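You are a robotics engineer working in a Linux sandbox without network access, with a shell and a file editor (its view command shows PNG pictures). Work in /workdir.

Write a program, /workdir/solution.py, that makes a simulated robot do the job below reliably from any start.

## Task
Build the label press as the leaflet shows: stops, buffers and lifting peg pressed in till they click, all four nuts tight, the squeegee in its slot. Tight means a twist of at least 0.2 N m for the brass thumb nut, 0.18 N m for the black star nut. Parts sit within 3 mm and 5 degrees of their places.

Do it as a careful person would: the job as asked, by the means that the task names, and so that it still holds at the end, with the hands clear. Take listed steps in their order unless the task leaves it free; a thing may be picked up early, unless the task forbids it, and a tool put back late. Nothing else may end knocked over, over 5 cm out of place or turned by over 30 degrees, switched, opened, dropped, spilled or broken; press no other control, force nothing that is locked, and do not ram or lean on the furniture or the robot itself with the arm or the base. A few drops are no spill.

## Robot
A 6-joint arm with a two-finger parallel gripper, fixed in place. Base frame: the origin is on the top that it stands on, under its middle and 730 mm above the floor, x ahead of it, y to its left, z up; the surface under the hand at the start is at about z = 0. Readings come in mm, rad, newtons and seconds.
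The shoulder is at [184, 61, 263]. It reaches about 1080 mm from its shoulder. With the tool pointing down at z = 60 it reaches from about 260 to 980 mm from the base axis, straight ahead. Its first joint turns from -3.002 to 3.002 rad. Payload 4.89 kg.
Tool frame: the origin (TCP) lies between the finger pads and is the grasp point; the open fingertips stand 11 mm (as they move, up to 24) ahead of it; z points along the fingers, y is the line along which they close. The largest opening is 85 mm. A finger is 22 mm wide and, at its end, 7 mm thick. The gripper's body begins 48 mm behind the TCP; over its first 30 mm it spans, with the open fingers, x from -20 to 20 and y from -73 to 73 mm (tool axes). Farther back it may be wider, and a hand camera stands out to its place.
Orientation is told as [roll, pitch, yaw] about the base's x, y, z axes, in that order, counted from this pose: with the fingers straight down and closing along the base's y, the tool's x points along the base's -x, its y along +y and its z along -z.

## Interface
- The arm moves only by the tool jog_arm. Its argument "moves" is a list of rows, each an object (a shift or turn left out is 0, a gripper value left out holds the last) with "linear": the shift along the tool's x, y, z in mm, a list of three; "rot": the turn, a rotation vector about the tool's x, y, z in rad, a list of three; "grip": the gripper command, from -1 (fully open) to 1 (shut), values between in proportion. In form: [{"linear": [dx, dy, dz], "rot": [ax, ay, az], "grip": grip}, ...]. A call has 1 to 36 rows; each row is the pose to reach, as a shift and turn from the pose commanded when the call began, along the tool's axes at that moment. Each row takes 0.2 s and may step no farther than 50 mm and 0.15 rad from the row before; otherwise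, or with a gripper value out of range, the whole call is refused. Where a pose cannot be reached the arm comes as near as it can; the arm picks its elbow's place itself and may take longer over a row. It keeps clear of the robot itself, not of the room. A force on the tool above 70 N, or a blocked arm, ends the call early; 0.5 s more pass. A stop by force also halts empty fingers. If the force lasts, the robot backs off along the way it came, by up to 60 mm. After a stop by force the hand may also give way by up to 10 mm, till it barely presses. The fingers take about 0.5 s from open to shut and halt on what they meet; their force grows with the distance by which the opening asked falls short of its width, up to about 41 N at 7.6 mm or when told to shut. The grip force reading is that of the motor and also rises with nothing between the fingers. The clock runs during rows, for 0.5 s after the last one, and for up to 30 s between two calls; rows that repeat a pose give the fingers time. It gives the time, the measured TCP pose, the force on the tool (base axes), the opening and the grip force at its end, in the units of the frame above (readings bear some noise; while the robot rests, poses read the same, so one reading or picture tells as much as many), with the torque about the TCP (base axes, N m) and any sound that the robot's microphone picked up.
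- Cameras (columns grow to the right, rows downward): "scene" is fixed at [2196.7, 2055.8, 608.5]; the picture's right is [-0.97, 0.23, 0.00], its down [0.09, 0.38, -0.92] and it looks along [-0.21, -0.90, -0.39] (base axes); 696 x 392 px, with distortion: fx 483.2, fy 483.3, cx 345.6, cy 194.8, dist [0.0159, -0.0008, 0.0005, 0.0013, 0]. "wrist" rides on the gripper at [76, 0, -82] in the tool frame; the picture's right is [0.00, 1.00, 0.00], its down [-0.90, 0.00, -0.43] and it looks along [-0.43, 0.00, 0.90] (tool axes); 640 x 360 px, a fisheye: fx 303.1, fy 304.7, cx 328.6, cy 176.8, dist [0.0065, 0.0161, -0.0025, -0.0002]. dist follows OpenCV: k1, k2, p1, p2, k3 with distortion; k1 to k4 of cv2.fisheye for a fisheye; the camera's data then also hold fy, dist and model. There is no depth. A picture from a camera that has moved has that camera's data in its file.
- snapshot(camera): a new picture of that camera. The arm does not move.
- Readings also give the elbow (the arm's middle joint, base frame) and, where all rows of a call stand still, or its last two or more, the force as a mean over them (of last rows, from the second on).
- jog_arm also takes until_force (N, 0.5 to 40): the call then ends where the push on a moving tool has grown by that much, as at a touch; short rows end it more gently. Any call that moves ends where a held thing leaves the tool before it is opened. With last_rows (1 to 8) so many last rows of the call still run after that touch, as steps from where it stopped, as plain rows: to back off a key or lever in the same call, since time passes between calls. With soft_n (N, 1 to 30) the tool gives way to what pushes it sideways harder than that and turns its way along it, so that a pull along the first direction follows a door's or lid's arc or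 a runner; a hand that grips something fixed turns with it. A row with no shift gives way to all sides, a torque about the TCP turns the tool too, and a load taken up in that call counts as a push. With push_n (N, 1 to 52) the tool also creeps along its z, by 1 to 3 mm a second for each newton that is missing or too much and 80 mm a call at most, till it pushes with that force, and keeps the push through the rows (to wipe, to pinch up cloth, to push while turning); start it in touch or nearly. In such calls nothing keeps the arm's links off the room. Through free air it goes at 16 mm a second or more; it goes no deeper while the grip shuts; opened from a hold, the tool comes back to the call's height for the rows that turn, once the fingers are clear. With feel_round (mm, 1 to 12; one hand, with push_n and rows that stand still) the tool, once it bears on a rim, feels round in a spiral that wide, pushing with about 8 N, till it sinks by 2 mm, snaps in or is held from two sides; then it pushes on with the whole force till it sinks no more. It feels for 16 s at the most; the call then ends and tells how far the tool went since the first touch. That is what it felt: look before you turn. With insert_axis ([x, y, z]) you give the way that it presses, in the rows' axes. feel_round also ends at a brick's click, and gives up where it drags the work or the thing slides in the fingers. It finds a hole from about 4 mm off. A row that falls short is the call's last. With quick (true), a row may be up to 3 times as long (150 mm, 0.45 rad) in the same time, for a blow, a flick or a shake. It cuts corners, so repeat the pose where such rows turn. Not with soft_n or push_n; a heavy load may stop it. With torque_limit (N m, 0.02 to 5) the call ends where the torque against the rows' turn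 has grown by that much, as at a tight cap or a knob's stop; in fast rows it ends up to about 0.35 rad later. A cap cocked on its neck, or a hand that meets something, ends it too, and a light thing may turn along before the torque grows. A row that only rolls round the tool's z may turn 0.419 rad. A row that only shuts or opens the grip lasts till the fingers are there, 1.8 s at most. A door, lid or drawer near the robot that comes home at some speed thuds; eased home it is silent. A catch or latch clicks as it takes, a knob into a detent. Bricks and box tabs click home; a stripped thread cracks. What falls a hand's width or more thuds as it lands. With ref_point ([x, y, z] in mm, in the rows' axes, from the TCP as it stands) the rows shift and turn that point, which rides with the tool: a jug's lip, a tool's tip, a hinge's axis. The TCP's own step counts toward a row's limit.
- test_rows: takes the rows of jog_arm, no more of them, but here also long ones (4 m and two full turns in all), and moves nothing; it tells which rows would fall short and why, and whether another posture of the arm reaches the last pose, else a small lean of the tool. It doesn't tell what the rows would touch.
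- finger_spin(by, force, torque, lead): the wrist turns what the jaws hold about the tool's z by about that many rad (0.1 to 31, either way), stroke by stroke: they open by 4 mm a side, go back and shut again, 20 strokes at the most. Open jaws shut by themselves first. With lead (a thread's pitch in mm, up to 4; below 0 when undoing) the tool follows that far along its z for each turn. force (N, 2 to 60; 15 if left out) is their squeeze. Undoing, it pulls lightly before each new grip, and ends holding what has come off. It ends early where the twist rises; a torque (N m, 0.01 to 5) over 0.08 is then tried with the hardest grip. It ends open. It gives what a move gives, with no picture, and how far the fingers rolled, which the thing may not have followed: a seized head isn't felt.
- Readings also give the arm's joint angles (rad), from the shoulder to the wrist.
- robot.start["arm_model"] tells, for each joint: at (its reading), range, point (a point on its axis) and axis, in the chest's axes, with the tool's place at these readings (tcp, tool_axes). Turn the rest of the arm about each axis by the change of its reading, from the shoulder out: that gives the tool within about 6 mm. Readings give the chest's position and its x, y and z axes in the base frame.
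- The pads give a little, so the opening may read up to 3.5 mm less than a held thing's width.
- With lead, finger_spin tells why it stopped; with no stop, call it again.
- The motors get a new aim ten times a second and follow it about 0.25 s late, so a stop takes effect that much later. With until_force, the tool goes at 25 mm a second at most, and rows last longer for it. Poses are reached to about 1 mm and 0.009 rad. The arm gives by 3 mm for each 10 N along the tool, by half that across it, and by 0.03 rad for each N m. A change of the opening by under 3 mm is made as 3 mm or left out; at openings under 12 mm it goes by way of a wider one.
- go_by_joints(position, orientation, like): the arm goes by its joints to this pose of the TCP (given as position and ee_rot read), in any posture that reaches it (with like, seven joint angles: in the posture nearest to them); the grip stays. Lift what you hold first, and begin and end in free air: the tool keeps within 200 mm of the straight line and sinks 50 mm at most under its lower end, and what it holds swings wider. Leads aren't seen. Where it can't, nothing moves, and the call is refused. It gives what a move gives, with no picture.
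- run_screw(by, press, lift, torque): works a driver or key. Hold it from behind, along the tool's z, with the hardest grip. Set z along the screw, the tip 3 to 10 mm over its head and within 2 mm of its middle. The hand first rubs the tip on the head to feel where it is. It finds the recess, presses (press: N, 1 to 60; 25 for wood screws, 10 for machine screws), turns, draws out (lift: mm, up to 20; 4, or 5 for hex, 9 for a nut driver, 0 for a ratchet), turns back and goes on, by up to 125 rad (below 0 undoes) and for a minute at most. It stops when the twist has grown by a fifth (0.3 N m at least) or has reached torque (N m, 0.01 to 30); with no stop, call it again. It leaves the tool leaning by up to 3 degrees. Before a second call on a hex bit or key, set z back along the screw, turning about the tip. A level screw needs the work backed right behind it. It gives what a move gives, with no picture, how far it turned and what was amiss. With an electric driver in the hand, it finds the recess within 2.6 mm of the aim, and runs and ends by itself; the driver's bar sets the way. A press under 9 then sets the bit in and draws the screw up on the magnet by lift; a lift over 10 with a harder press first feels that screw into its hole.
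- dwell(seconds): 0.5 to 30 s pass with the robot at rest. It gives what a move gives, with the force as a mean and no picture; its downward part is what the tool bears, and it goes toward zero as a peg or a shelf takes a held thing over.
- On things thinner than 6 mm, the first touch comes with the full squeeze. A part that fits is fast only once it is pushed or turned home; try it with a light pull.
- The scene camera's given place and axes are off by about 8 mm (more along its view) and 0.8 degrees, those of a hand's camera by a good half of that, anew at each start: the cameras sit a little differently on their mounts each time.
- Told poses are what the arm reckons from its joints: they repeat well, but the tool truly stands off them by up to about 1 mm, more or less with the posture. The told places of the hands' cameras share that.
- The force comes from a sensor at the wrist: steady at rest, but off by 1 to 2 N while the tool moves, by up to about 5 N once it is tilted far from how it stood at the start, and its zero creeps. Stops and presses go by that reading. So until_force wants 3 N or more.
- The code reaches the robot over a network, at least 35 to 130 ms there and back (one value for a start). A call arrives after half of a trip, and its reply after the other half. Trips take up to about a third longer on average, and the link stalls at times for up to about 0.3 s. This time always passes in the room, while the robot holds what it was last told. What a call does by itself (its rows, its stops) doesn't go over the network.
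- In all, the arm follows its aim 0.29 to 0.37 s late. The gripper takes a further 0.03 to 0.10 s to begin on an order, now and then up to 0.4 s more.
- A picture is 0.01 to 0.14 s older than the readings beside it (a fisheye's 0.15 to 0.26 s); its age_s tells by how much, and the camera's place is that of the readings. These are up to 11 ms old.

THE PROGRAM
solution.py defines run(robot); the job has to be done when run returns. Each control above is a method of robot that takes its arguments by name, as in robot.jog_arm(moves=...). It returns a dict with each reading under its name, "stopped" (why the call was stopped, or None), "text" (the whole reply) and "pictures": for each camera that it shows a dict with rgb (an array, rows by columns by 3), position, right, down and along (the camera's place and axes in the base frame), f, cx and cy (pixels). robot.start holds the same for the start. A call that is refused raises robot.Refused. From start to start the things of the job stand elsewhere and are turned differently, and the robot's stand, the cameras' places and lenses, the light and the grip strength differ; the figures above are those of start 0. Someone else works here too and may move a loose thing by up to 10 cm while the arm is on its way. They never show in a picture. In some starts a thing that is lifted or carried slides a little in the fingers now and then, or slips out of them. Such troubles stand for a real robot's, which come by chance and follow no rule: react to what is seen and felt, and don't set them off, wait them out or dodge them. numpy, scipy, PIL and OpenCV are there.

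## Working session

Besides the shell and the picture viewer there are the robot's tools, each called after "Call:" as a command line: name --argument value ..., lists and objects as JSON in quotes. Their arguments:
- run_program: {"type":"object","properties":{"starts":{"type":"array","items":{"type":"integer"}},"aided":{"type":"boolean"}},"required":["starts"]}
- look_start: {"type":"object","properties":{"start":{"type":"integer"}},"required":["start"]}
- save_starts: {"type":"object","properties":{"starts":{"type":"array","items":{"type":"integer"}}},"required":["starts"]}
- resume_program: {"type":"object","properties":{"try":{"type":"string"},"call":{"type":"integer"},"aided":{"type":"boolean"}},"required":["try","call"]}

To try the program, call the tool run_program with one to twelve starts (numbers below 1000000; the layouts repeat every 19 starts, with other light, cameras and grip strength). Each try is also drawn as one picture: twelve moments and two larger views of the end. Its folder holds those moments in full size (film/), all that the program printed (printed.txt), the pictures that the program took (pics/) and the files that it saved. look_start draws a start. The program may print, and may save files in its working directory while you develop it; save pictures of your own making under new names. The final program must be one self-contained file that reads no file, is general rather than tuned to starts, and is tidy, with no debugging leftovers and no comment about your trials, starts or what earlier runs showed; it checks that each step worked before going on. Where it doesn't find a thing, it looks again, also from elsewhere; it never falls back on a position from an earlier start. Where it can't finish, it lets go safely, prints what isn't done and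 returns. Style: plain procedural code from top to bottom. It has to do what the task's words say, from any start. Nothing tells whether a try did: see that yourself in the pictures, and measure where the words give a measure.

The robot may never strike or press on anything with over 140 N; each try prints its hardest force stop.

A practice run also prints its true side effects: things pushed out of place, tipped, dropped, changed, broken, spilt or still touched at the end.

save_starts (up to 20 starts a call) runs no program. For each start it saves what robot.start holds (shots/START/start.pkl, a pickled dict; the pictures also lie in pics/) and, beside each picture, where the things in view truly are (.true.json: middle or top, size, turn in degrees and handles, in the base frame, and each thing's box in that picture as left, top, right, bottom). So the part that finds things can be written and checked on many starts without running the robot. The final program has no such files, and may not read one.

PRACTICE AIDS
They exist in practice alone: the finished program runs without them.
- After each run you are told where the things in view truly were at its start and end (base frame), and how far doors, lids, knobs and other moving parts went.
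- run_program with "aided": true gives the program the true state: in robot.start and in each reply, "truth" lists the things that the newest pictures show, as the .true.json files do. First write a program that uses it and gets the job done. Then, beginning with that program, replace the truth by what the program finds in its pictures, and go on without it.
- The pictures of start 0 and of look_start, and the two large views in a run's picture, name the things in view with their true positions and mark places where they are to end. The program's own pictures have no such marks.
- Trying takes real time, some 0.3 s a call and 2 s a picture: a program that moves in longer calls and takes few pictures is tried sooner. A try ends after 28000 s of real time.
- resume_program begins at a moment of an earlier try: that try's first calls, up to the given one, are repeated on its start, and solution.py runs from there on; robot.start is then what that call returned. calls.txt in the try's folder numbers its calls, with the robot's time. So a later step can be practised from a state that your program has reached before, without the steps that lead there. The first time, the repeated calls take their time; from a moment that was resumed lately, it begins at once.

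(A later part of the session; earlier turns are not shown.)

View /workdir/dev/m0.png

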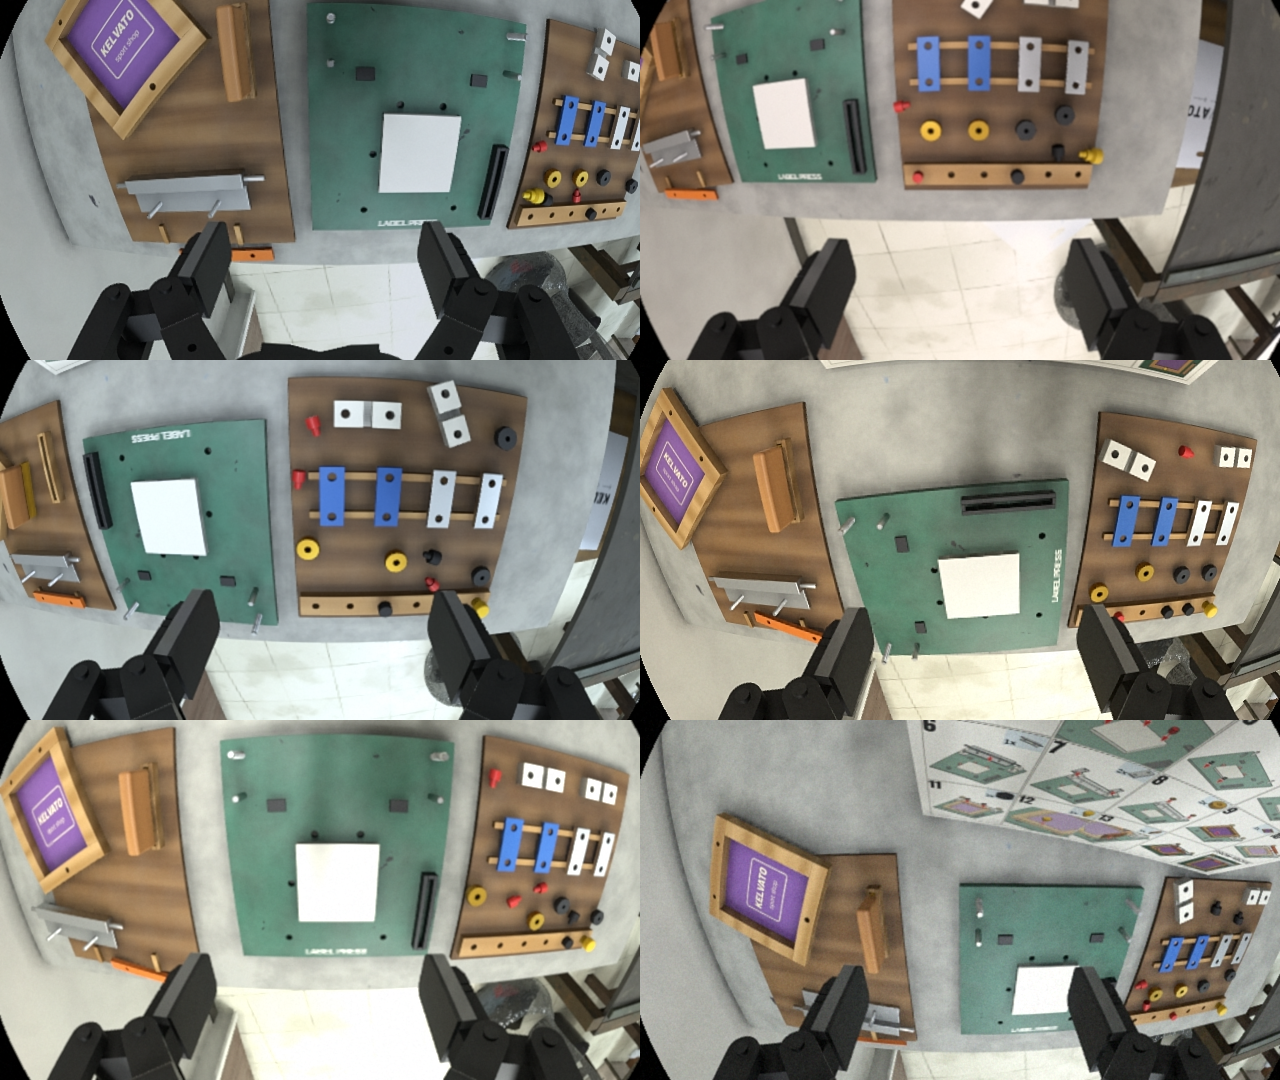

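View /workdir/dev/m1.png

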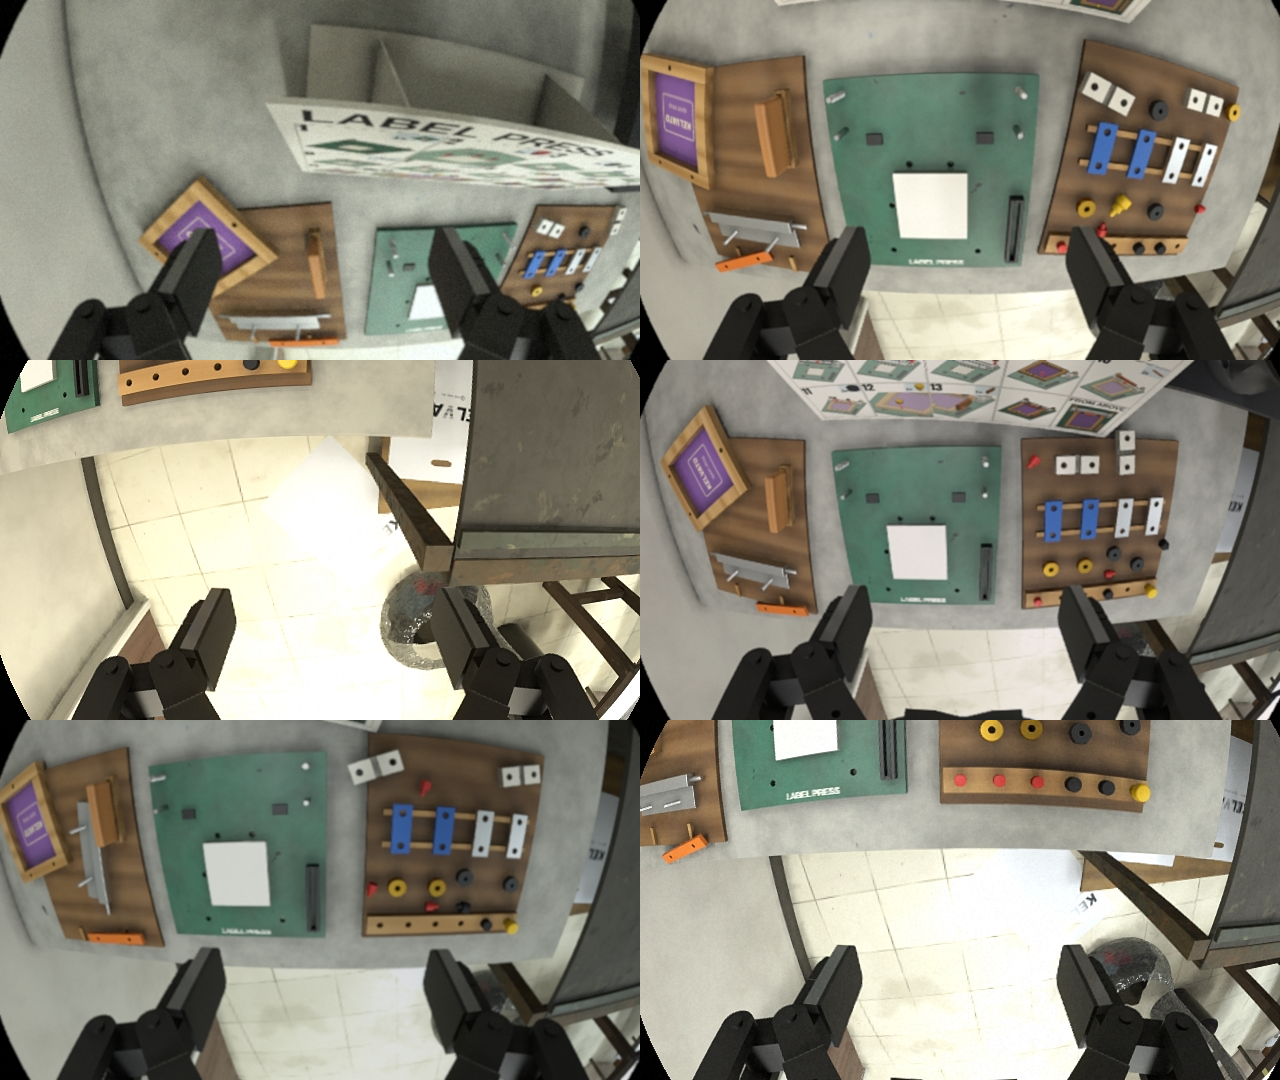

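View /workdir/dev/m2.png

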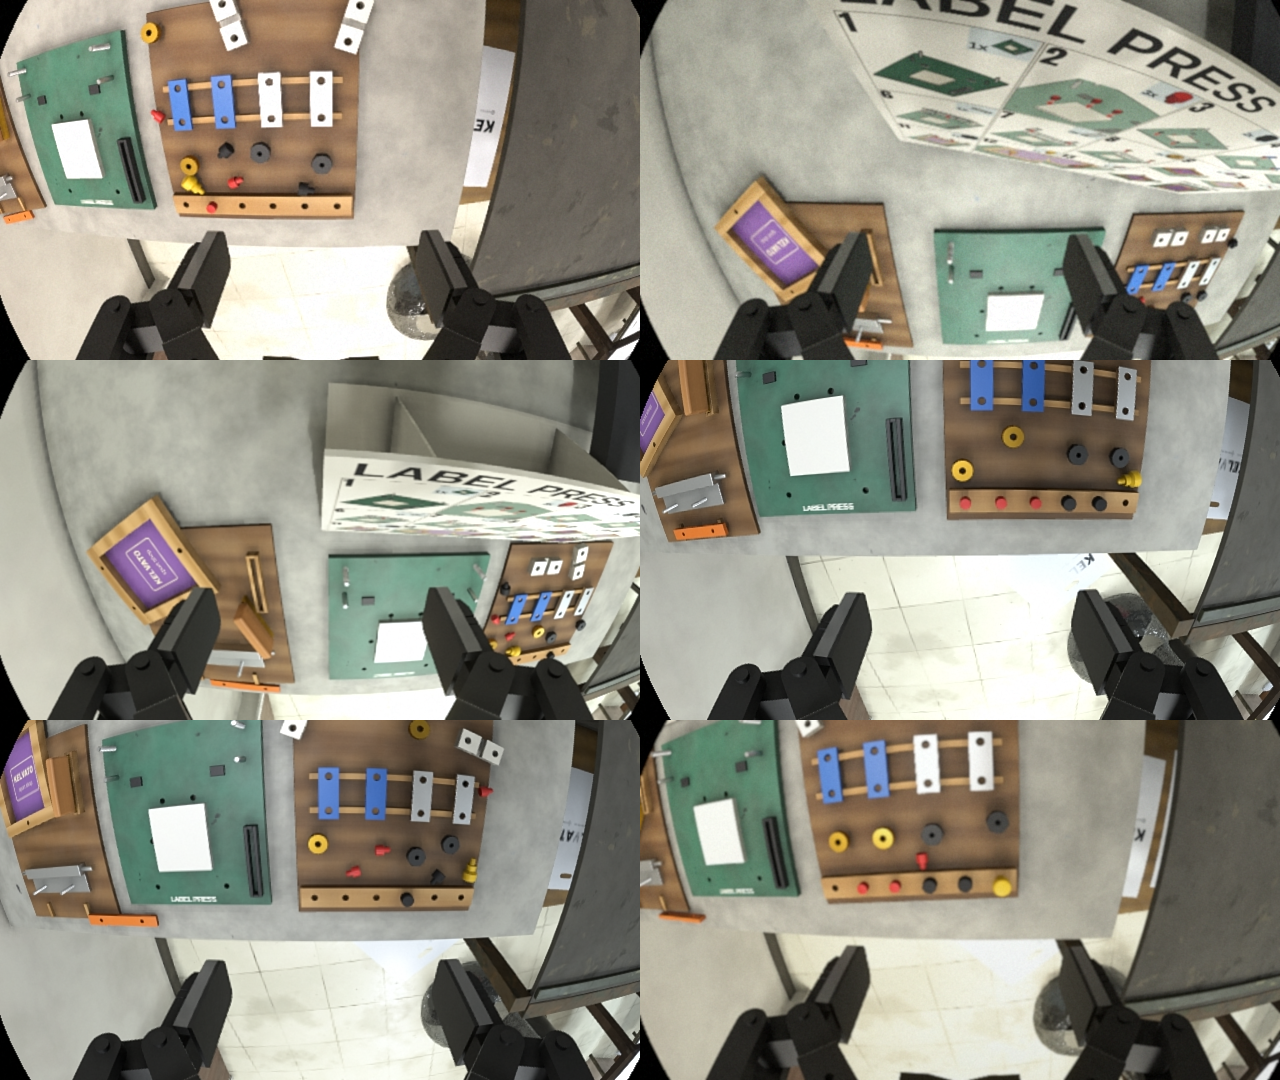

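```bash
cd /workdir; for n in "press base" "hinge bar" "label screen" "orange clamp" "squeegee" "yellow" ; do grep "$n" dev/truth_all.txt | sed 's/{}//' | cat -n | sed 's/  */ /g'; done; grep -v -E "press base|hinge|label screen|orange|squeegee|yellow|black b|black star|blue shim|keeper|red lay|white bear|brass|---" dev/truth_all.txt | head
```

```text
 1	 press base [442.0, -339.0, 26.0] [250.0, 270.0, 52.0] 90.0 0 [0.0, 52.0] 
 2	 press base [442.0, -389.0, 26.0] [250.0, 270.0, 52.0] 90.0 0 [0.0, 52.0] 
 3	 press base [467.0, -426.0, 26.0] [250.0, 270.0, 52.0] -91.0 0 [0.0, 52.0] 
 4	 press base [506.0, -432.0, 26.0] [250.0, 270.0, 52.0] -176.0 0 [0.0, 52.0] 
 5	 press base [442.0, -439.0, 26.0] [250.0, 270.0, 52.0] 90.0 0 [0.0, 52.0] 
 6	 press base [442.0, -439.0, 26.0] [250.0, 270.0, 52.0] 90.0 0 [0.0, 52.0] 
 7	 press base [392.0, -439.0, 26.0] [250.0, 270.0, 52.0] 90.0 0 [0.0, 52.0] 
 8	 press base [442.0, -439.0, 26.0] [250.0, 270.0, 52.0] 90.0 0 [0.0, 52.0] 
 9	 press base [391.0, -439.0, 26.0] [250.0, 270.0, 52.0] 90.0 0 [0.0, 52.0] 
 10	 press base [392.0, -439.0, 26.0] [250.0, 270.0, 52.0] 90.0 0 [0.0, 52.0] 
 11	 press base [442.0, -439.0, 26.0] [250.0, 270.0, 52.0] 90.0 0 [0.0, 52.0] 
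 12	 press base [442.0, -339.0, 26.0] [250.0, 270.0, 52.0] 90.0 0 [0.0, 52.0] 
 13	 press base [442.0, -439.0, 26.0] [250.0, 270.0, 52.0] 90.0 0 [0.0, 52.0] 
 14	 press base [442.0, -439.0, 26.0] [250.0, 270.0, 52.0] 90.0 0 [0.0, 52.0] 
 15	 press base [442.0, -439.0, 26.0] [250.0, 270.0, 52.0] 90.0 0 [0.0, 52.0] 
 16	 press base [442.0, -339.0, 26.0] [250.0, 270.0, 52.0] 90.0 0 [0.0, 52.0] 
 17	 press base [442.0, -439.0, 26.0] [250.0, 270.0, 52.0] 90.0 0 [0.0, 52.0] 
 18	 press base [392.0, -389.0, 26.0] [250.0, 270.0, 52.0] 90.0 0 [0.0, 52.0] 
 19	 press base [442.0, -339.0, 26.0] [250.0, 270.0, 52.0] 90.0 0 [0.0, 52.0] 
 1	 hinge bar [522.0, -628.0, 31.0] [222.0, 55.0, 44.0] 93.0 0 [9.0, 53.0] 
 2	 hinge bar [508.0, -688.0, 31.0] [222.0, 55.0, 44.0] 95.0 0 [9.0, 53.0] 
 3	 hinge bar [523.0, -728.0, 31.0] [222.0, 55.0, 44.0] 91.0 0 [9.0, 53.0] 
 4	 hinge bar [524.0, -739.0, 31.0] [222.0, 55.0, 44.0] 90.0 0 [9.0, 53.0] 
 5	 hinge bar [539.0, -860.0, 31.0] [222.0, 55.0, 44.0] 83.0 0 [9.0, 53.0] 
 6	 hinge bar [531.0, -750.0, 31.0] [222.0, 55.0, 44.0] -98.0 0 [9.0, 53.0] 
 7	 hinge bar [475.0, -743.0, 31.0] [222.0, 55.0, 44.0] 95.0 0 [9.0, 53.0] 
 8	 hinge bar [520.0, -739.0, 31.0] [222.0, 55.0, 44.0] 87.0 0 [9.0, 53.0] 
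 9	 hinge bar [493.0, -756.0, 31.0] [222.0, 55.0, 44.0] 100.0 0 [9.0, 53.0] 
 10	 hinge bar [465.0, -784.0, 31.0] [222.0, 55.0, 44.0] 81.0 0 [9.0, 53.0] 
 11	 hinge bar [428.0, -700.0, 31.0] [222.0, 55.0, 44.0] -8.0 0 [9.0, 53.0] 
 12	 hinge bar [525.0, -646.0, 31.0] [222.0, 55.0, 44.0] 86.0 0 [9.0, 53.0] 
 13	 hinge bar [548.0, -786.0, 31.0] [222.0, 55.0, 44.0] 97.0 0 [9.0, 53.0] 
 14	 hinge bar [522.0, -762.0, 31.0] [222.0, 55.0, 44.0] 91.0 0 [9.0, 53.0] 
 15	 hinge bar [515.0, -770.0, 31.0] [222.0, 55.0, 44.0] 92.0 0 [9.0, 53.0] 
 16	 hinge bar [528.0, -620.0, 31.0] [222.0, 55.0, 44.0] 93.0 0 [9.0, 53.0] 
 17	 hinge bar [524.0, -739.0, 31.0] [222.0, 55.0, 44.0] 90.0 0 [9.0, 53.0] 
 18	 hinge bar [475.0, -689.0, 31.0] [222.0, 55.0, 44.0] 90.0 0 [9.0, 53.0] 
 19	 hinge bar [529.0, -669.0, 31.0] [222.0, 55.0, 44.0] 87.0 0 [9.0, 53.0] 
 1	 label screen [316.0, -693.0, 18.0] [170.0, 190.0, 18.0] 129.0 0 [9.0, 27.0] 
 2	 label screen [338.0, -797.0, 18.0] [170.0, 190.0, 18.0] 44.0 0 [9.0, 27.0] 
 3	 label screen [346.0, -860.0, 18.0] [170.0, 190.0, 18.0] -41.0 1 [7.0, 29.0] 
 4	 label screen [328.0, -864.0, 18.0] [170.0, 190.0, 18.0] 36.0 0 [8.0, 28.0] 
 5	 label screen [361.0, -849.0, 18.0] [170.0, 190.0, 18.0] 109.0 0 [9.0, 27.0] 
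 6	 label screen [313.0, -847.0, 18.0] [170.0, 190.0, 18.0] 154.0 0 [9.0, 27.0] 
 7	 label screen [290.0, -842.0, 18.0] [170.0, 190.0, 18.0] -142.0 0 [9.0, 27.0] 
 8	 label screen [331.0, -853.0, 18.0] [170.0, 190.0, 18.0] -108.0 1 [8.0, 28.0] 
 9	 label screen [292.0, -865.0, 18.0] [170.0, 190.0, 18.0] -150.0 0 [9.0, 27.0] 
 10	 label screen [265.0, -852.0, 18.0] [170.0, 190.0, 18.0] -155.0 0 [9.0, 27.0] 
 11	 label screen [366.0, -865.0, 18.0] [170.0, 190.0, 18.0] -78.0 0 [9.0, 27.0] 
 12	 label screen [359.0, -731.0, 18.0] [170.0, 190.0, 18.0] -88.0 0 [9.0, 27.0] 
 13	 label screen [375.0, -816.0, 18.0] [170.0, 190.0, 18.0] 97.0 0 [9.0, 27.0] 
 14	 label screen [350.0, -839.0, 18.0] [170.0, 190.0, 18.0] -57.0 0 [9.0, 27.0] 
 15	 label screen [327.0, -854.0, 18.0] [170.0, 190.0, 18.0] -153.0 0 [9.0, 27.0] 
 16	 label screen [357.0, -720.0, 18.0] [170.0, 190.0, 18.0] 121.0 0 [9.0, 27.0] 
 17	 label screen [325.0, -782.0, 18.0] [170.0, 190.0, 18.0] 97.0 0 [9.0, 27.0] 
 18	 label screen [307.0, -813.0, 18.0] [170.0, 190.0, 18.0] -24.0 0 [9.0, 27.0] 
 19	 label screen [354.0, -728.0, 18.0] [170.0, 190.0, 18.0] -116.0 0 [9.0, 27.0] 
 1	 orange clamp strip [632.0, -597.0, 4.0] [150.0, 20.0, 8.0] 95.0 180 [0.0, 8.0] 
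 2	 orange clamp strip [603.0, -678.0, 14.0] [150.0, 20.0, 8.0] 87.0 10 [0.0, 28.0] 
 3	 orange clamp strip [590.0, -727.0, 21.0] [150.0, 20.0, 8.0] 91.0 0 [17.0, 25.0] 
 4	 orange clamp strip [594.0, -702.0, 19.0] [150.0, 20.0, 8.0] 79.0 5 [9.0, 30.0] 
 5	 orange clamp strip [626.0, -730.0, 11.0] [150.0, 20.0, 8.0] -105.0 16 [-1.0, 22.0] 
 6	 orange clamp strip [614.0, -739.0, 9.0] [150.0, 20.0, 8.0] -91.0 35 [0.0, 18.0] 
 7	 orange clamp strip [542.0, -691.0, 20.0] [150.0, 20.0, 8.0] 104.0 5 [9.0, 31.0] 
 8	 orange clamp strip [594.0, -798.0, 21.0] [150.0, 20.0, 8.0] 105.0 6 [9.0, 33.0] 
 9	 orange clamp strip [555.0, -774.0, 21.0] [150.0, 20.0, 8.0] 94.0 0 [17.0, 25.0] 
 10	 orange clamp strip [555.0, -743.0, 21.0] [150.0, 20.0, 8.0] 98.0 9 [6.0, 36.0] 
 11	 orange clamp strip [591.0, -707.0, 19.0] [150.0, 20.0, 8.0] 96.0 5 [9.0, 29.0] 
 12	 orange clamp strip [623.0, -624.0, 16.0] [150.0, 20.0, 8.0] -80.0 24 [0.0, 31.0] 
 13	 orange clamp strip [624.0, -756.0, 4.0] [150.0, 20.0, 8.0] -80.0 0 [0.0, 8.0] 
 14	 orange clamp strip [589.0, -761.0, 21.0] [150.0, 20.0, 8.0] 91.0 0 [17.0, 25.0] 
 15	 orange clamp strip [620.0, -741.0, 4.0] [150.0, 20.0, 8.0] 87.0 0 [0.0, 8.0] 
 16	 orange clamp strip [595.0, -617.0, 21.0] [150.0, 20.0, 8.0] 93.0 0 [17.0, 25.0] 
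 17	 orange clamp strip [609.0, -599.0, 12.0] [150.0, 20.0, 8.0] 87.0 6 [0.0, 25.0] 
 18	 orange clamp strip [574.0, -587.0, 10.0] [150.0, 20.0, 8.0] -91.0 90 [0.0, 20.0] 
 19	 orange clamp strip [596.0, -672.0, 21.0] [150.0, 20.0, 8.0] 87.0 0 [17.0, 25.0] 
 1	 small squeegee [354.0, -532.0, 38.0] [16.0, 90.0, 58.0] 93.0 0 [9.0, 67.0] 
 2	 small squeegee [337.0, -598.0, 38.0] [16.0, 90.0, 58.0] 95.0 0 [9.0, 67.0] 
 3	 small squeegee [387.0, -700.0, 38.0] [16.0, 90.0, 58.0] -102.0 0 [9.0, 67.0] 
 4	 small squeegee [362.0, -634.0, 38.0] [16.0, 90.0, 58.0] 90.0 0 [9.0, 67.0] 
 5	 small squeegee [371.0, -656.0, 38.0] [16.0, 90.0, 58.0] 88.0 0 [9.0, 67.0] 
 6	 small squeegee [358.0, -671.0, 38.0] [16.0, 90.0, 58.0] 89.0 0 [9.0, 67.0] 
 7	 small squeegee [303.0, -654.0, 38.0] [16.0, 90.0, 58.0] 95.0 0 [9.0, 67.0] 
 8	 small squeegee [363.0, -626.0, 38.0] [16.0, 90.0, 58.0] 87.0 0 [9.0, 67.0] 
 9	 small squeegee [387.0, -660.0, 38.0] [16.0, 90.0, 58.0] 59.0 0 [9.0, 67.0] 
 10	 small squeegee [320.0, -656.0, 38.0] [16.0, 90.0, 58.0] 81.0 0 [9.0, 67.0] 
 11	 small squeegee [362.0, -634.0, 38.0] [16.0, 90.0, 58.0] 90.0 0 [9.0, 67.0] 
 12	 small squeegee [335.0, -557.0, 38.0] [16.0, 90.0, 58.0] 102.0 0 [9.0, 67.0] 
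 13	 small squeegee [392.0, -653.0, 38.0] [16.0, 90.0, 58.0] -91.0 0 [9.0, 67.0] 
 14	 small squeegee [381.0, -685.0, 38.0] [16.0, 90.0, 58.0] 96.0 0 [9.0, 67.0] 
 15	 small squeegee [418.0, -677.0, 38.0] [16.0, 90.0, 58.0] 113.0 0 [9.0, 67.0] 
 16	 small squeegee [360.0, -523.0, 38.0] [16.0, 90.0, 58.0] 93.0 0 [9.0, 67.0] 
 17	 small squeegee [362.0, -634.0, 38.0] [16.0, 90.0, 58.0] 90.0 0 [9.0, 67.0] 
 18	 small squeegee [374.0, -630.0, 38.0] [16.0, 90.0, 58.0] -135.0 0 [9.0, 67.0] 
 19	 small squeegee [371.0, -557.0, 38.0] [16.0, 90.0, 58.0] 87.0 0 [9.0, 67.0] 
 1	 yellow lifting peg [509.0, -49.0, 28.0] [22.0, 22.0, 34.0] 87.0 0 [11.0, 45.0] 
   press leaflet [120.0, -377.0, 133.0] [420.0, 193.0, 265.0] 80.0 0 [0.0, 265.0] {}
```

```bash
cd /workdir; grep -B14 -A3 leaflet dev/truth_all.txt | grep -E "leaflet|---"; cat > solution.py <<'EOF'
import numpy as np, cv2, os, pickle, sys
from scipy.spatial.transform import Rotation as Rot
R0=np.diag([-1.,1,-1])
def Rof(rpy): return Rot.from_euler('xyz',rpy).as_matrix()@R0
def pose(r): return np.array(r['position'],float), Rof(r['ee_rot'])
def goto(robot,r,p,R,grip=None,**kw):
    p0,Ra=pose(r)
    d=Ra.T@(np.array(p,float)-p0); rv=Rot.from_matrix(Ra.T@R).as_rotvec()
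    n=int(max(1,np.ceil(np.linalg.norm(d)/45),np.ceil(np.linalg.norm(rv)/0.14)))
    rows=[{'linear':list(d*(i+1)/n),'rot':list(rv*(i+1)/n)} for i in range(n)]
    if grip is not None:
        for x in rows: x['grip']=grip
    r=robot.jog_arm(moves=rows,**kw)
    print(np.round(p,1),r['text'])
    return r
def run(robot):
    print(os.getcwd(), os.listdir('.'), os.path.exists('/workdir/dev'), sys.version, os.cpu_count())
    print([a for a in dir(robot) if not a.startswith('_')])
    r=robot.start
    for t in r.get('truth',[]): print(t)
    r=goto(robot,r,[450,-380,330],Rof([0,0,0]))
    print(r.keys(), r['pictures'].keys())
    r=goto(robot,r,[450,-380,330],Rof([0,0,-1.6]))
    r=goto(robot,r,[450,-380,300],Rof([0,0,-3.1]))
    robot.snapshot(camera='wrist')
    r=goto(robot,r,[330,-350,230],Rof([0,-0.7,-3.14]))
    s=robot.snapshot(camera='wrist')
    print(s['text'], s.keys())
    for t in s.get('truth',[]): print(t)
EOF
```

```text
--- 13
   press leaflet [120.0, -377.0, 133.0] [420.0, 193.0, 265.0] 80.0 0 [0.0, 265.0] {}
```

Call:
run_program --starts '[0]' --aided true

```text
start 0: the program ran to its end; ended at 10 s after 6 calls; force stops 0; side effects: none; picture: runs/003_start0/film.png
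truly, at the start (base frame, mm): press base middle [442.0, -339.0, 26.0], turned 90.0 degrees; blue shim middle [417.0, -129.0, 20.0], turned 90.0 degrees; white bearing block middle [320.0, -79.0, 16.0], turned 77.0 degrees; keeper plate middle [417.0, -9.0, 21.0], turned 90.0 degrees; blue shim middle [417.0, -69.0, 20.0], turned 90.0 degrees; white bearing block middle [330.0, 16.0, 16.0], turned -180.0 degrees; keeper plate middle [417.0, 51.0, 21.0], turned 90.0 degrees; hinge bar middle [522.0, -628.0, 31.0], turned 93.0 degrees; label screen middle [316.0, -693.0, 18.0], turned 129.0 degrees; orange clamp strip middle [632.0, -597.0, 4.0], turned 95.0 degrees; small squeegee middle [354.0, -532.0, 38.0], turned 93.0 degrees; red lay stop middle [334.0, 71.0, 16.0], turned 12.0 degrees; red lay stop middle [457.0, -167.0, 16.0], turned 20.0 degrees; red lay stop middle [531.0, -59.0, 16.0], turned -65.0 degrees; black buffer middle [562.0, -17.0, 23.0], turned 90.0 degrees; black buffer middle [537.0, -123.0, 18.0], turned 165.0 degrees
truly, at the end (base frame, mm): press base middle [442.0, -339.0, 26.0], turned 90.0 degrees; blue shim middle [417.0, -129.0, 20.0], turned 90.0 degrees; white bearing block middle [320.0, -79.0, 16.0], turned 77.0 degrees; keeper plate middle [417.0, -9.0, 21.0], turned 90.0 degrees; blue shim middle [417.0, -69.0, 20.0], turned 90.0 degrees; white bearing block middle [330.0, 16.0, 16.0], turned -180.0 degrees; keeper plate middle [417.0, 51.0, 21.0], turned 90.0 degrees; hinge bar middle [522.0, -628.0, 31.0], turned 93.0 degrees; label screen middle [316.0, -693.0, 18.0], turned 129.0 degrees; orange clamp strip middle [632.0, -597.0, 4.0], turned 95.0 degrees; small squeegee middle [354.0, -532.0, 38.0], turned 93.0 degrees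; red lay stop middle [334.0, 71.0, 16.0], turned 12.0 degrees; black star nut middle [500.0, -9.0, 17.0], turned 90.0 degrees; black star nut middle [517.0, 88.0, 17.0], turned 133.0 degrees; press leaflet middle [116.0, -489.0, 133.0], turned 77.0 degrees; screen board middle [440.0, -632.0, 12.0], turned 93.0 degrees
4, 0.0, 1.868, 1.681, 2.119, 2.335]
elbow: [134.0, -87.9, 672.0]
joints allow a turn about the tool's z of: [0.698, -5.411]
chest position: [0.0, 0.0, 263.0]
chest axes: [[1.0, 0.0, 0.0], [0.0, 1.0, 0.0], [0.0, 0.0, 1.0]]
taken dict_keys(['stopped', 'text', 'taken', 'truth', 'pictures'])
{'name': 'press base', 'centre': [442.0, -339.0, 26.0], 'size': [250.0, 270.0, 52.0], 'yaw': 90.0, 'tilt': 0, 'foot_top_z': [0.0, 52.0]}
{'name': 'blue shim', 'centre': [417.0, -129.0, 20.0], 'size': [26.0, 66.0, 5.0], 'yaw': 90.0, 'tilt': 0, 'foot_top_z': [17.0, 22.0]}
{'name': 'white bearing block', 'centre': [320.0, -79.0, 16.0], 'size': [26.0, 66.0, 15.0], 'yaw': 77.0, 'tilt': 0, 'foot_top_z': [9.0, 24.0]}
{'name': 'keeper plate', 'centre': [417.0, -9.0, 21.0], 'size': [26.0, 66.0, 8.0], 'yaw': 90.0, 'tilt': 0, 'foot_top_z': [17.0, 25.0]}
{'name': 'blue shim', 'centre': [417.0, -69.0, 20.0], 'size': [26.0, 66.0, 5.0], 'yaw': 90.0, 'tilt': 0, 'foot_top_z': [17.0, 22.0]}
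{'name': 'white bearing block', 'centre': [330.0, 16.0, 16.0], 'size': [26.0, 66.0, 15.0], 'yaw': -180.0, 'tilt': 0, 'foot_top_z': [9.0, 24.0]}
{'name': 'keeper plate', 'centre': [417.0, 51.0, 21.0], 'size': [26.0, 66.0, 8.0], 'yaw': 90.0, 'tilt': 0, 'foot_top_z': [17.0, 25.0]}
{'name': 'hinge bar', 'centre': [522.0, -628.0, 31.0], 'size': [222.0, 55.0, 44.0], 'yaw': 93.0, 'tilt': 0, 'foot_top_z': [9.0, 53.0]}
{'name': 'label screen', 'centre': [316.0, -693.0, 18.0], 'size': [170.0, 190.0, 18.0], 'yaw': 129.0, 'tilt': 0, 'foot_top_z': [9.0, 27.0]}
{'name': 'orange clamp strip', 'centre': [632.0, -597.0, 4.0], 'size': [150.0, 20.0, 8.0], 'yaw': 95.0, 'tilt': 180, 'foot_top_z': [0.0, 8.0]}
{'name': 'small squeegee', 'centre': [354.0, -532.0, 38.0], 'size': [16.0, 90.0, 58.0], 'yaw': 93.0, 'tilt': 0, 'foot_top_z': [9.0, 67.0]}
{'name': 'red lay stop', 'centre': [334.0, 71.0, 16.0], 'size': [14.0, 14.0, 20.0], 'yaw': 12.0, 'tilt': 91, 'foot_top_z': [8.0, 24.0]}
{'name': 'black star nut', 'centre': [500.0, -9.0, 17.0], 'size': [26.0, 26.0, 16.0], 'yaw': 90.0, 'tilt': 0, 'foot_top_z': [9.0, 25.0]}
{'name': 'black star nut', 'centre': [517.0, 88.0, 17.0], 'size': [26.0, 26.0, 16.0], 'yaw': 133.0, 'tilt': 0, 'foot_top_z': [9.0, 25.0]}
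{'name': 'press leaflet', 'centre': [116.0, -489.0, 133.0], 'size': [420.0, 193.0, 265.0], 'yaw': 77.0, 'tilt': 0, 'foot_top_z': [0.0, 265.0]}
{'name': 'screen board', 'centre': [440.0, -632.0, 12.0], 'size': [270.0, 340.0, 23.0], 'yaw': 93.0, 'tilt': 0, 'foot_top_z': [0.0, 23.0]}
```

```bash
cd /workdir; ls -R runs/003_start0; cat runs/003_start0/calls.txt; cut -c1-400 runs/003_start0/printed.txt | grep -v "^{'name"
```

```text
runs/003_start0:
calls.txt
film
film.png
pics
printed.txt
solution.py

runs/003_start0/film:
00_0s.png
01_0s.png
02_0s.png
03_7s.png
04_7s.png
05_7s.png
06_7s.png
07_7s.png
08_7s.png
09_10s.png
10_10s.png
11_10s.png

runs/003_start0/pics:
000_scene.json
000_scene.png
000_wrist.json
000_wrist.png
005_wrist.json
005_wrist.png
007_wrist.json
007_wrist.png
1 1.3 s jog_arm
2 4.5 s jog_arm
3 7.4 s jog_arm
4 7.5 s snapshot
5 9.5 s jog_arm
6 9.6 s snapshot
/workdir/runs/003_start0 ['.link', 'solution.py', 'printed.txt', 'pics'] True 3.13.15 (main, Aug  5 2026, 12:25:43) [GCC 15.3.0] 2
['Refused', 'start']
[ 450 -380  330] time: 1.3
position: [449.7, -379.6, 329.7]
ee_rot: [-0.004, -0.002, 0.0]
contact_force: [-0.7, 0.5, -0.4]
moment: [-0.06, -0.12, 0.01]
finger_gap: 85.1
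grip_force: 0.1
joint angles: [-1.021, 0.12, 0.0, 1.744, 1.868, 1.571, -1.021]
elbow: [93.0, -40.1, 685.0]
joints allow a turn about the tool's z of: [4.014, -1.92]
chest position: [0.0, 0.0, 263.0]
chest axes: [[1.0, 0.0001, 0.0], [-0.0001, 1.0, 0.0], [0.0, 0.0, 1.0]]
dict_keys(['stopped', 'text', 'time', 'position', 'ee_rot', 'contact_force', 'moment', 'finger_gap', 'grip_force', 'joint angles', 'elbow', "joints allow a turn about the tool's z of", 'chest position', 'chest axes', 'truth', 'pictures']) dict_keys([])
[ 450 -380  330] time: 4.5
position: [450.2, -380.5, 330.3]
ee_rot: [-0.002, 0.002, -1.599]
contact_force: [0.0, 1.5, 0.5]
moment: [-0.2, 0.0, 0.02]
finger_gap: 85.1
grip_force: 0.1
joint angles: [-1.021, 0.126, 0.0, 1.735, 1.859, 1.573, 0.578]
elbow: [94.1, -42.0, 685.0]
joints allow a turn about the tool's z of: [2.443, -3.491]
chest position: [0.0, 0.0, 263.0]
chest axes: [[1.0, 0.0, 0.0], [0.0, 1.0, 0.0], [0.0, 0.0, 1.0]]
[ 450 -380  300] time: 7.4
position: [450.5, -379.7, 300.0]
ee_rot: [-0.002, 0.002, -3.103]
contact_force: [-0.1, 0.8, 0.7]
moment: [-0.11, -0.03, 0.02]
finger_gap: 85.1
grip_force: 0.1
joint angles: [-1.021, 0.147, 0.0, 1.792, 1.939, 1.569, 2.082]
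elbow: [99.0, -50.1, 683.1]
joints allow a turn about the tool's z of: [0.873, -5.061]
chest position: [0.0, 0.0, 263.0]
chest axes: [[1.0, 0.0, 0.0], [0.0, 1.0, 0.0], [0.0, 0.0, 1.0]]
[ 330 -350  230] time: 9.5
position: [329.8, -350.4, 230.8]
ee_rot: [0.002, -0.7, -3.136]
contact_force: [1.0, 0.1, -0.1]
moment: [-0.02, 0.08, -0.01]
finger_gap: 85.1
grip_force: 0.0
joint angles: [-0.932, 0.274, 0.0, 1.868, 1.681, 2.119, 2.335]
elbow: [134.0, -87.9, 672.0]
joints allow a turn about the tool's z of: [0.698, -5.411]
chest position: [0.0, 0.0, 263.0]
chest axes: [[1.0, 0.0, 0.0], [0.0, 1.0, 0.0], [0.0, 0.0, 1.0]]
taken dict_keys(['stopped', 'text', 'taken', 'truth', 'pictures'])
```

View /workdir/runs/003_start0/film.png

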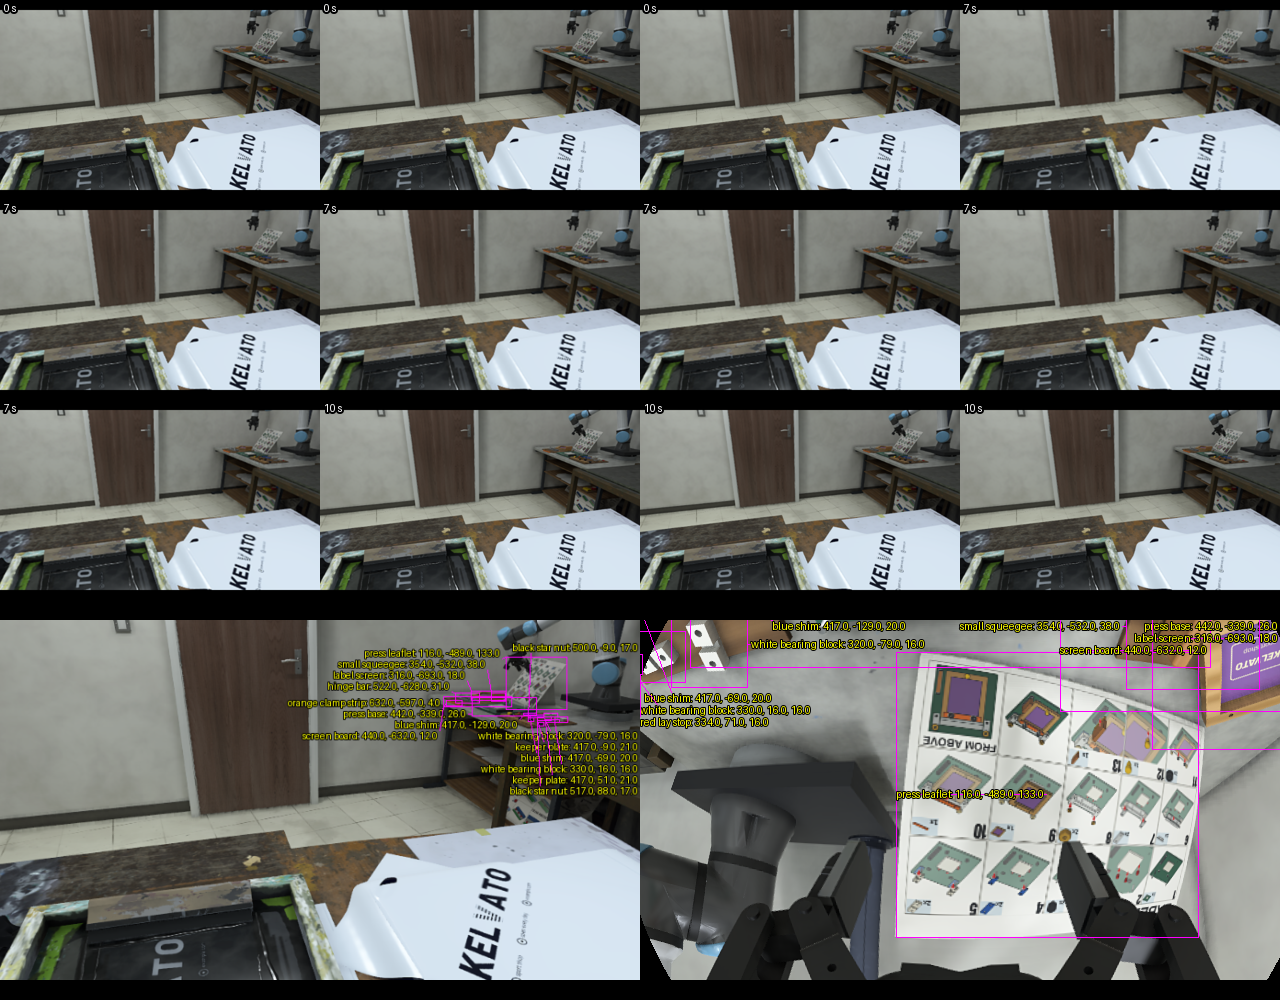

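```bash
cd /workdir; cat > dev/lib0.py <<'EOF'
import numpy as np, cv2, os, pickle, sys
from scipy.spatial.transform import Rotation as Rot
R0=np.diag([-1.,1,-1])
def Rof(rpy): return Rot.from_euler('xyz',rpy).as_matrix()@R0
def pose(r): return np.array(r['position'],float), Rof(r['ee_rot'])
def goto(robot,r,p,R,grip=None,quiet=True,**kw):
    p0,Ra=pose(r)
    d=Ra.T@(np.array(p,float)-p0); rv=Rot.from_matrix(Ra.T@R).as_rotvec()
    n=int(max(1,np.ceil(np.linalg.norm(d)/45),np.ceil(np.linalg.norm(rv)/0.14)))
    rows=[{'linear':list(d*(i+1)/n),'rot':list(rv*(i+1)/n)} for i in range(n)]
    rows+=[dict(rows[-1])]*2
    if grip is not None:
        for x in rows: x['grip']=grip
    r=robot.jog_arm(moves=rows,**kw)
    print(np.round(p,1),r['position'],r['ee_rot'],r['stopped'])
    if not quiet: print(r['text'])
    return r
CAMP=np.array([76.,0,-82]); CAMR=np.array([[0,1,0],[-0.9019,0,-0.432],[-0.432,0,0.9019]]).T
def tool_for_cam(c,right,along):
    down=np.cross(along,right)
    Rc=np.c_[right,down,along]
    R=Rc@CAMR.T
    R=Rot.from_matrix(R).as_matrix()
    return c-R@CAMP,R
EOF
cat > solution.py <<'EOF'
import sys; sys.path.insert(0,'/workdir/dev')
from lib0 import *
def run(robot):
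    r=robot.start
    r=goto(robot,r,[450,-380,300],Rof([0,0,-1.6]))
    r=goto(robot,r,[420,-480,250],Rof([0,-0.5,-3.14]))
    a=np.radians(-13); nh=np.array([np.cos(a),np.sin(a),0]); u=np.array([-np.sin(a),np.cos(a),0])
    l=np.radians(26.8); nf=np.cos(l)*nh+np.array([0,0,np.sin(l)]); up=-np.sin(l)*nh+np.array([0,0,np.cos(l)])
    o=np.array([116,-489,0])+96*nh
    for j,v in enumerate([222,135,55]):
        for i in ([-2,-1,0,1,2] if j%2==0 else [2,1,0,-1,-2]):
            c=o+u*i*80+up*(v-12)+nf*150
            p,R=tool_for_cam(c,-u,-nf)
            r=goto(robot,r,p,R)
            s=robot.snapshot(camera='wrist')
EOF
```

```text
(no output)
```

Call:
run_program --starts '[0]'

```text
start 0: the program ran to its end; ended at 33 s after 32 calls; force stops 0; side effects: none; picture: runs/004_start0/film.png
truly, at the start (base frame, mm): press base middle [442.0, -339.0, 26.0], turned 90.0 degrees; blue shim middle [417.0, -129.0, 20.0], turned 90.0 degrees; white bearing block middle [320.0, -79.0, 16.0], turned 77.0 degrees; keeper plate middle [417.0, -9.0, 21.0], turned 90.0 degrees; blue shim middle [417.0, -69.0, 20.0], turned 90.0 degrees; white bearing block middle [330.0, 16.0, 16.0], turned -180.0 degrees; keeper plate middle [417.0, 51.0, 21.0], turned 90.0 degrees; hinge bar middle [522.0, -628.0, 31.0], turned 93.0 degrees; label screen middle [316.0, -693.0, 18.0], turned 129.0 degrees; orange clamp strip middle [632.0, -597.0, 4.0], turned 95.0 degrees; small squeegee middle [354.0, -532.0, 38.0], turned 93.0 degrees; red lay stop middle [334.0, 71.0, 16.0], turned 12.0 degrees; red lay stop middle [457.0, -167.0, 16.0], turned 20.0 degrees; red lay stop middle [531.0, -59.0, 16.0], turned -65.0 degrees; black buffer middle [562.0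, -17.0, 23.0], turned 90.0 degrees; black buffer middle [537.0, -123.0, 18.0], turned 165.0 degrees
truly, at the end (base frame, mm): press base middle [442.0, -339.0, 26.0], turned 90.0 degrees; blue shim middle [417.0, -129.0, 20.0], turned 90.0 degrees; white bearing block middle [320.0, -79.0, 16.0], turned 77.0 degrees; keeper plate middle [417.0, -9.0, 21.0], turned 90.0 degrees; blue shim middle [417.0, -69.0, 20.0], turned 90.0 degrees; white bearing block middle [330.0, 16.0, 16.0], turned -180.0 degrees; keeper plate middle [417.0, 51.0, 21.0], turned 90.0 degrees; hinge bar middle [522.0, -628.0, 31.0], turned 93.0 degrees; label screen middle [316.0, -693.0, 18.0], turned 129.0 degrees; orange clamp strip middle [632.0, -597.0, 4.0], turned 95.0 degrees; small squeegee middle [354.0, -532.0, 38.0], turned 93.0 degrees; black star nut middle [500.0, -9.0, 17.0], turned 90.0 degrees; black star nut middle [517.0, 88.0, 17.0], turned 133.0 degrees; press leaflet middle [116.0, -489.0, 133.0], turned 77.0 degrees; screen board middle [440.0, -632.0, 12.0], turned 93.0 degrees; fittings board middle [442.0, -39.0, 11.0], turned 90.0 degrees
[ 450 -380  300] [449.6, -380.0, 300.0] [0.002, 0.004, -1.599] None
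[ 420 -480  250] [420.1, -480.4, 250.4] [0.0, -0.504, -3.137] None
[ 104.3 -650.5  236.5] [103.5, -649.3, 236.1] [0.002, -0.656, 2.915] None
[ 122.3 -572.6  236.5] [122.4, -572.9, 236.7] [0.002, -0.656, 2.906] None
[ 140.3 -494.6  236.5] [140.8, -494.0, 236.4] [0.002, -0.656, 2.915] None
[ 158.3 -416.7  236.5] [158.6, -417.1, 236.7] [0.002, -0.656, 2.915] None
[ 176.3 -338.7  236.5] [175.1, -338.3, 236.5] [-0.007, -0.656, 2.922] None
[ 214.5 -347.5  158.8] [215.4, -348.3, 159.6] [0.004, -0.654, 2.906] None
[ 196.5 -425.5  158.8] [196.3, -425.4, 157.9] [0.004, -0.655, 2.915] None
[ 178.5 -503.4  158.8] [178.9, -503.7, 159.3] [-0.007, -0.655, 2.922] None
[ 160.5 -581.4  158.8] [160.5, -581.0, 158.5] [0.0, -0.662, 2.908] None
[ 142.5 -659.3  158.8] [142.5, -659.8, 159.2] [0.0, -0.654, 2.918] None
[ 177.7 -667.5   87.4] [177.8, -667.3, 87.6] [0.0, -0.66, 2.916] None
[ 195.7 -589.5   87.4] [196.0, -589.0, 86.9] [0.0, -0.655, 2.916] None
[ 213.7 -511.6   87.4] [213.8, -512.0, 87.4] [0.0, -0.651, 2.917] None
[ 231.7 -433.6   87.4] [232.1, -433.8, 87.6] [0.003, -0.658, 2.908] None
[ 249.7 -355.7   87.4] [249.2, -355.2, 87.6] [0.002, -0.658, 2.917] None
```

```bash
cd /workdir; python3 -c "
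import cv2,glob,numpy as np
f=sorted(glob.glob('runs/004_start0/pics/*wrist.png'))[1:]
ims=[cv2.rotate(cv2.imread(x),cv2.ROTATE_180)[60:330,190:450] for x in f]
ims=[cv2.resize(i,None,fx=2,fy=2,interpolation=cv2.INTER_CUBIC) for i in ims]
ims=ims[:5]+ims[5:10][::-1]+ims[10:]
for k in range(3):
    s=ims[k*6:k*6+6]
    while len(s)<6: s.append(ims[0]*0)
    cv2.imwrite(f'dev/leaf{k}.png',np.vstack([np.hstack(s[:3]),np.hstack(s[3:])]))
"
```

```text
(no output)
```

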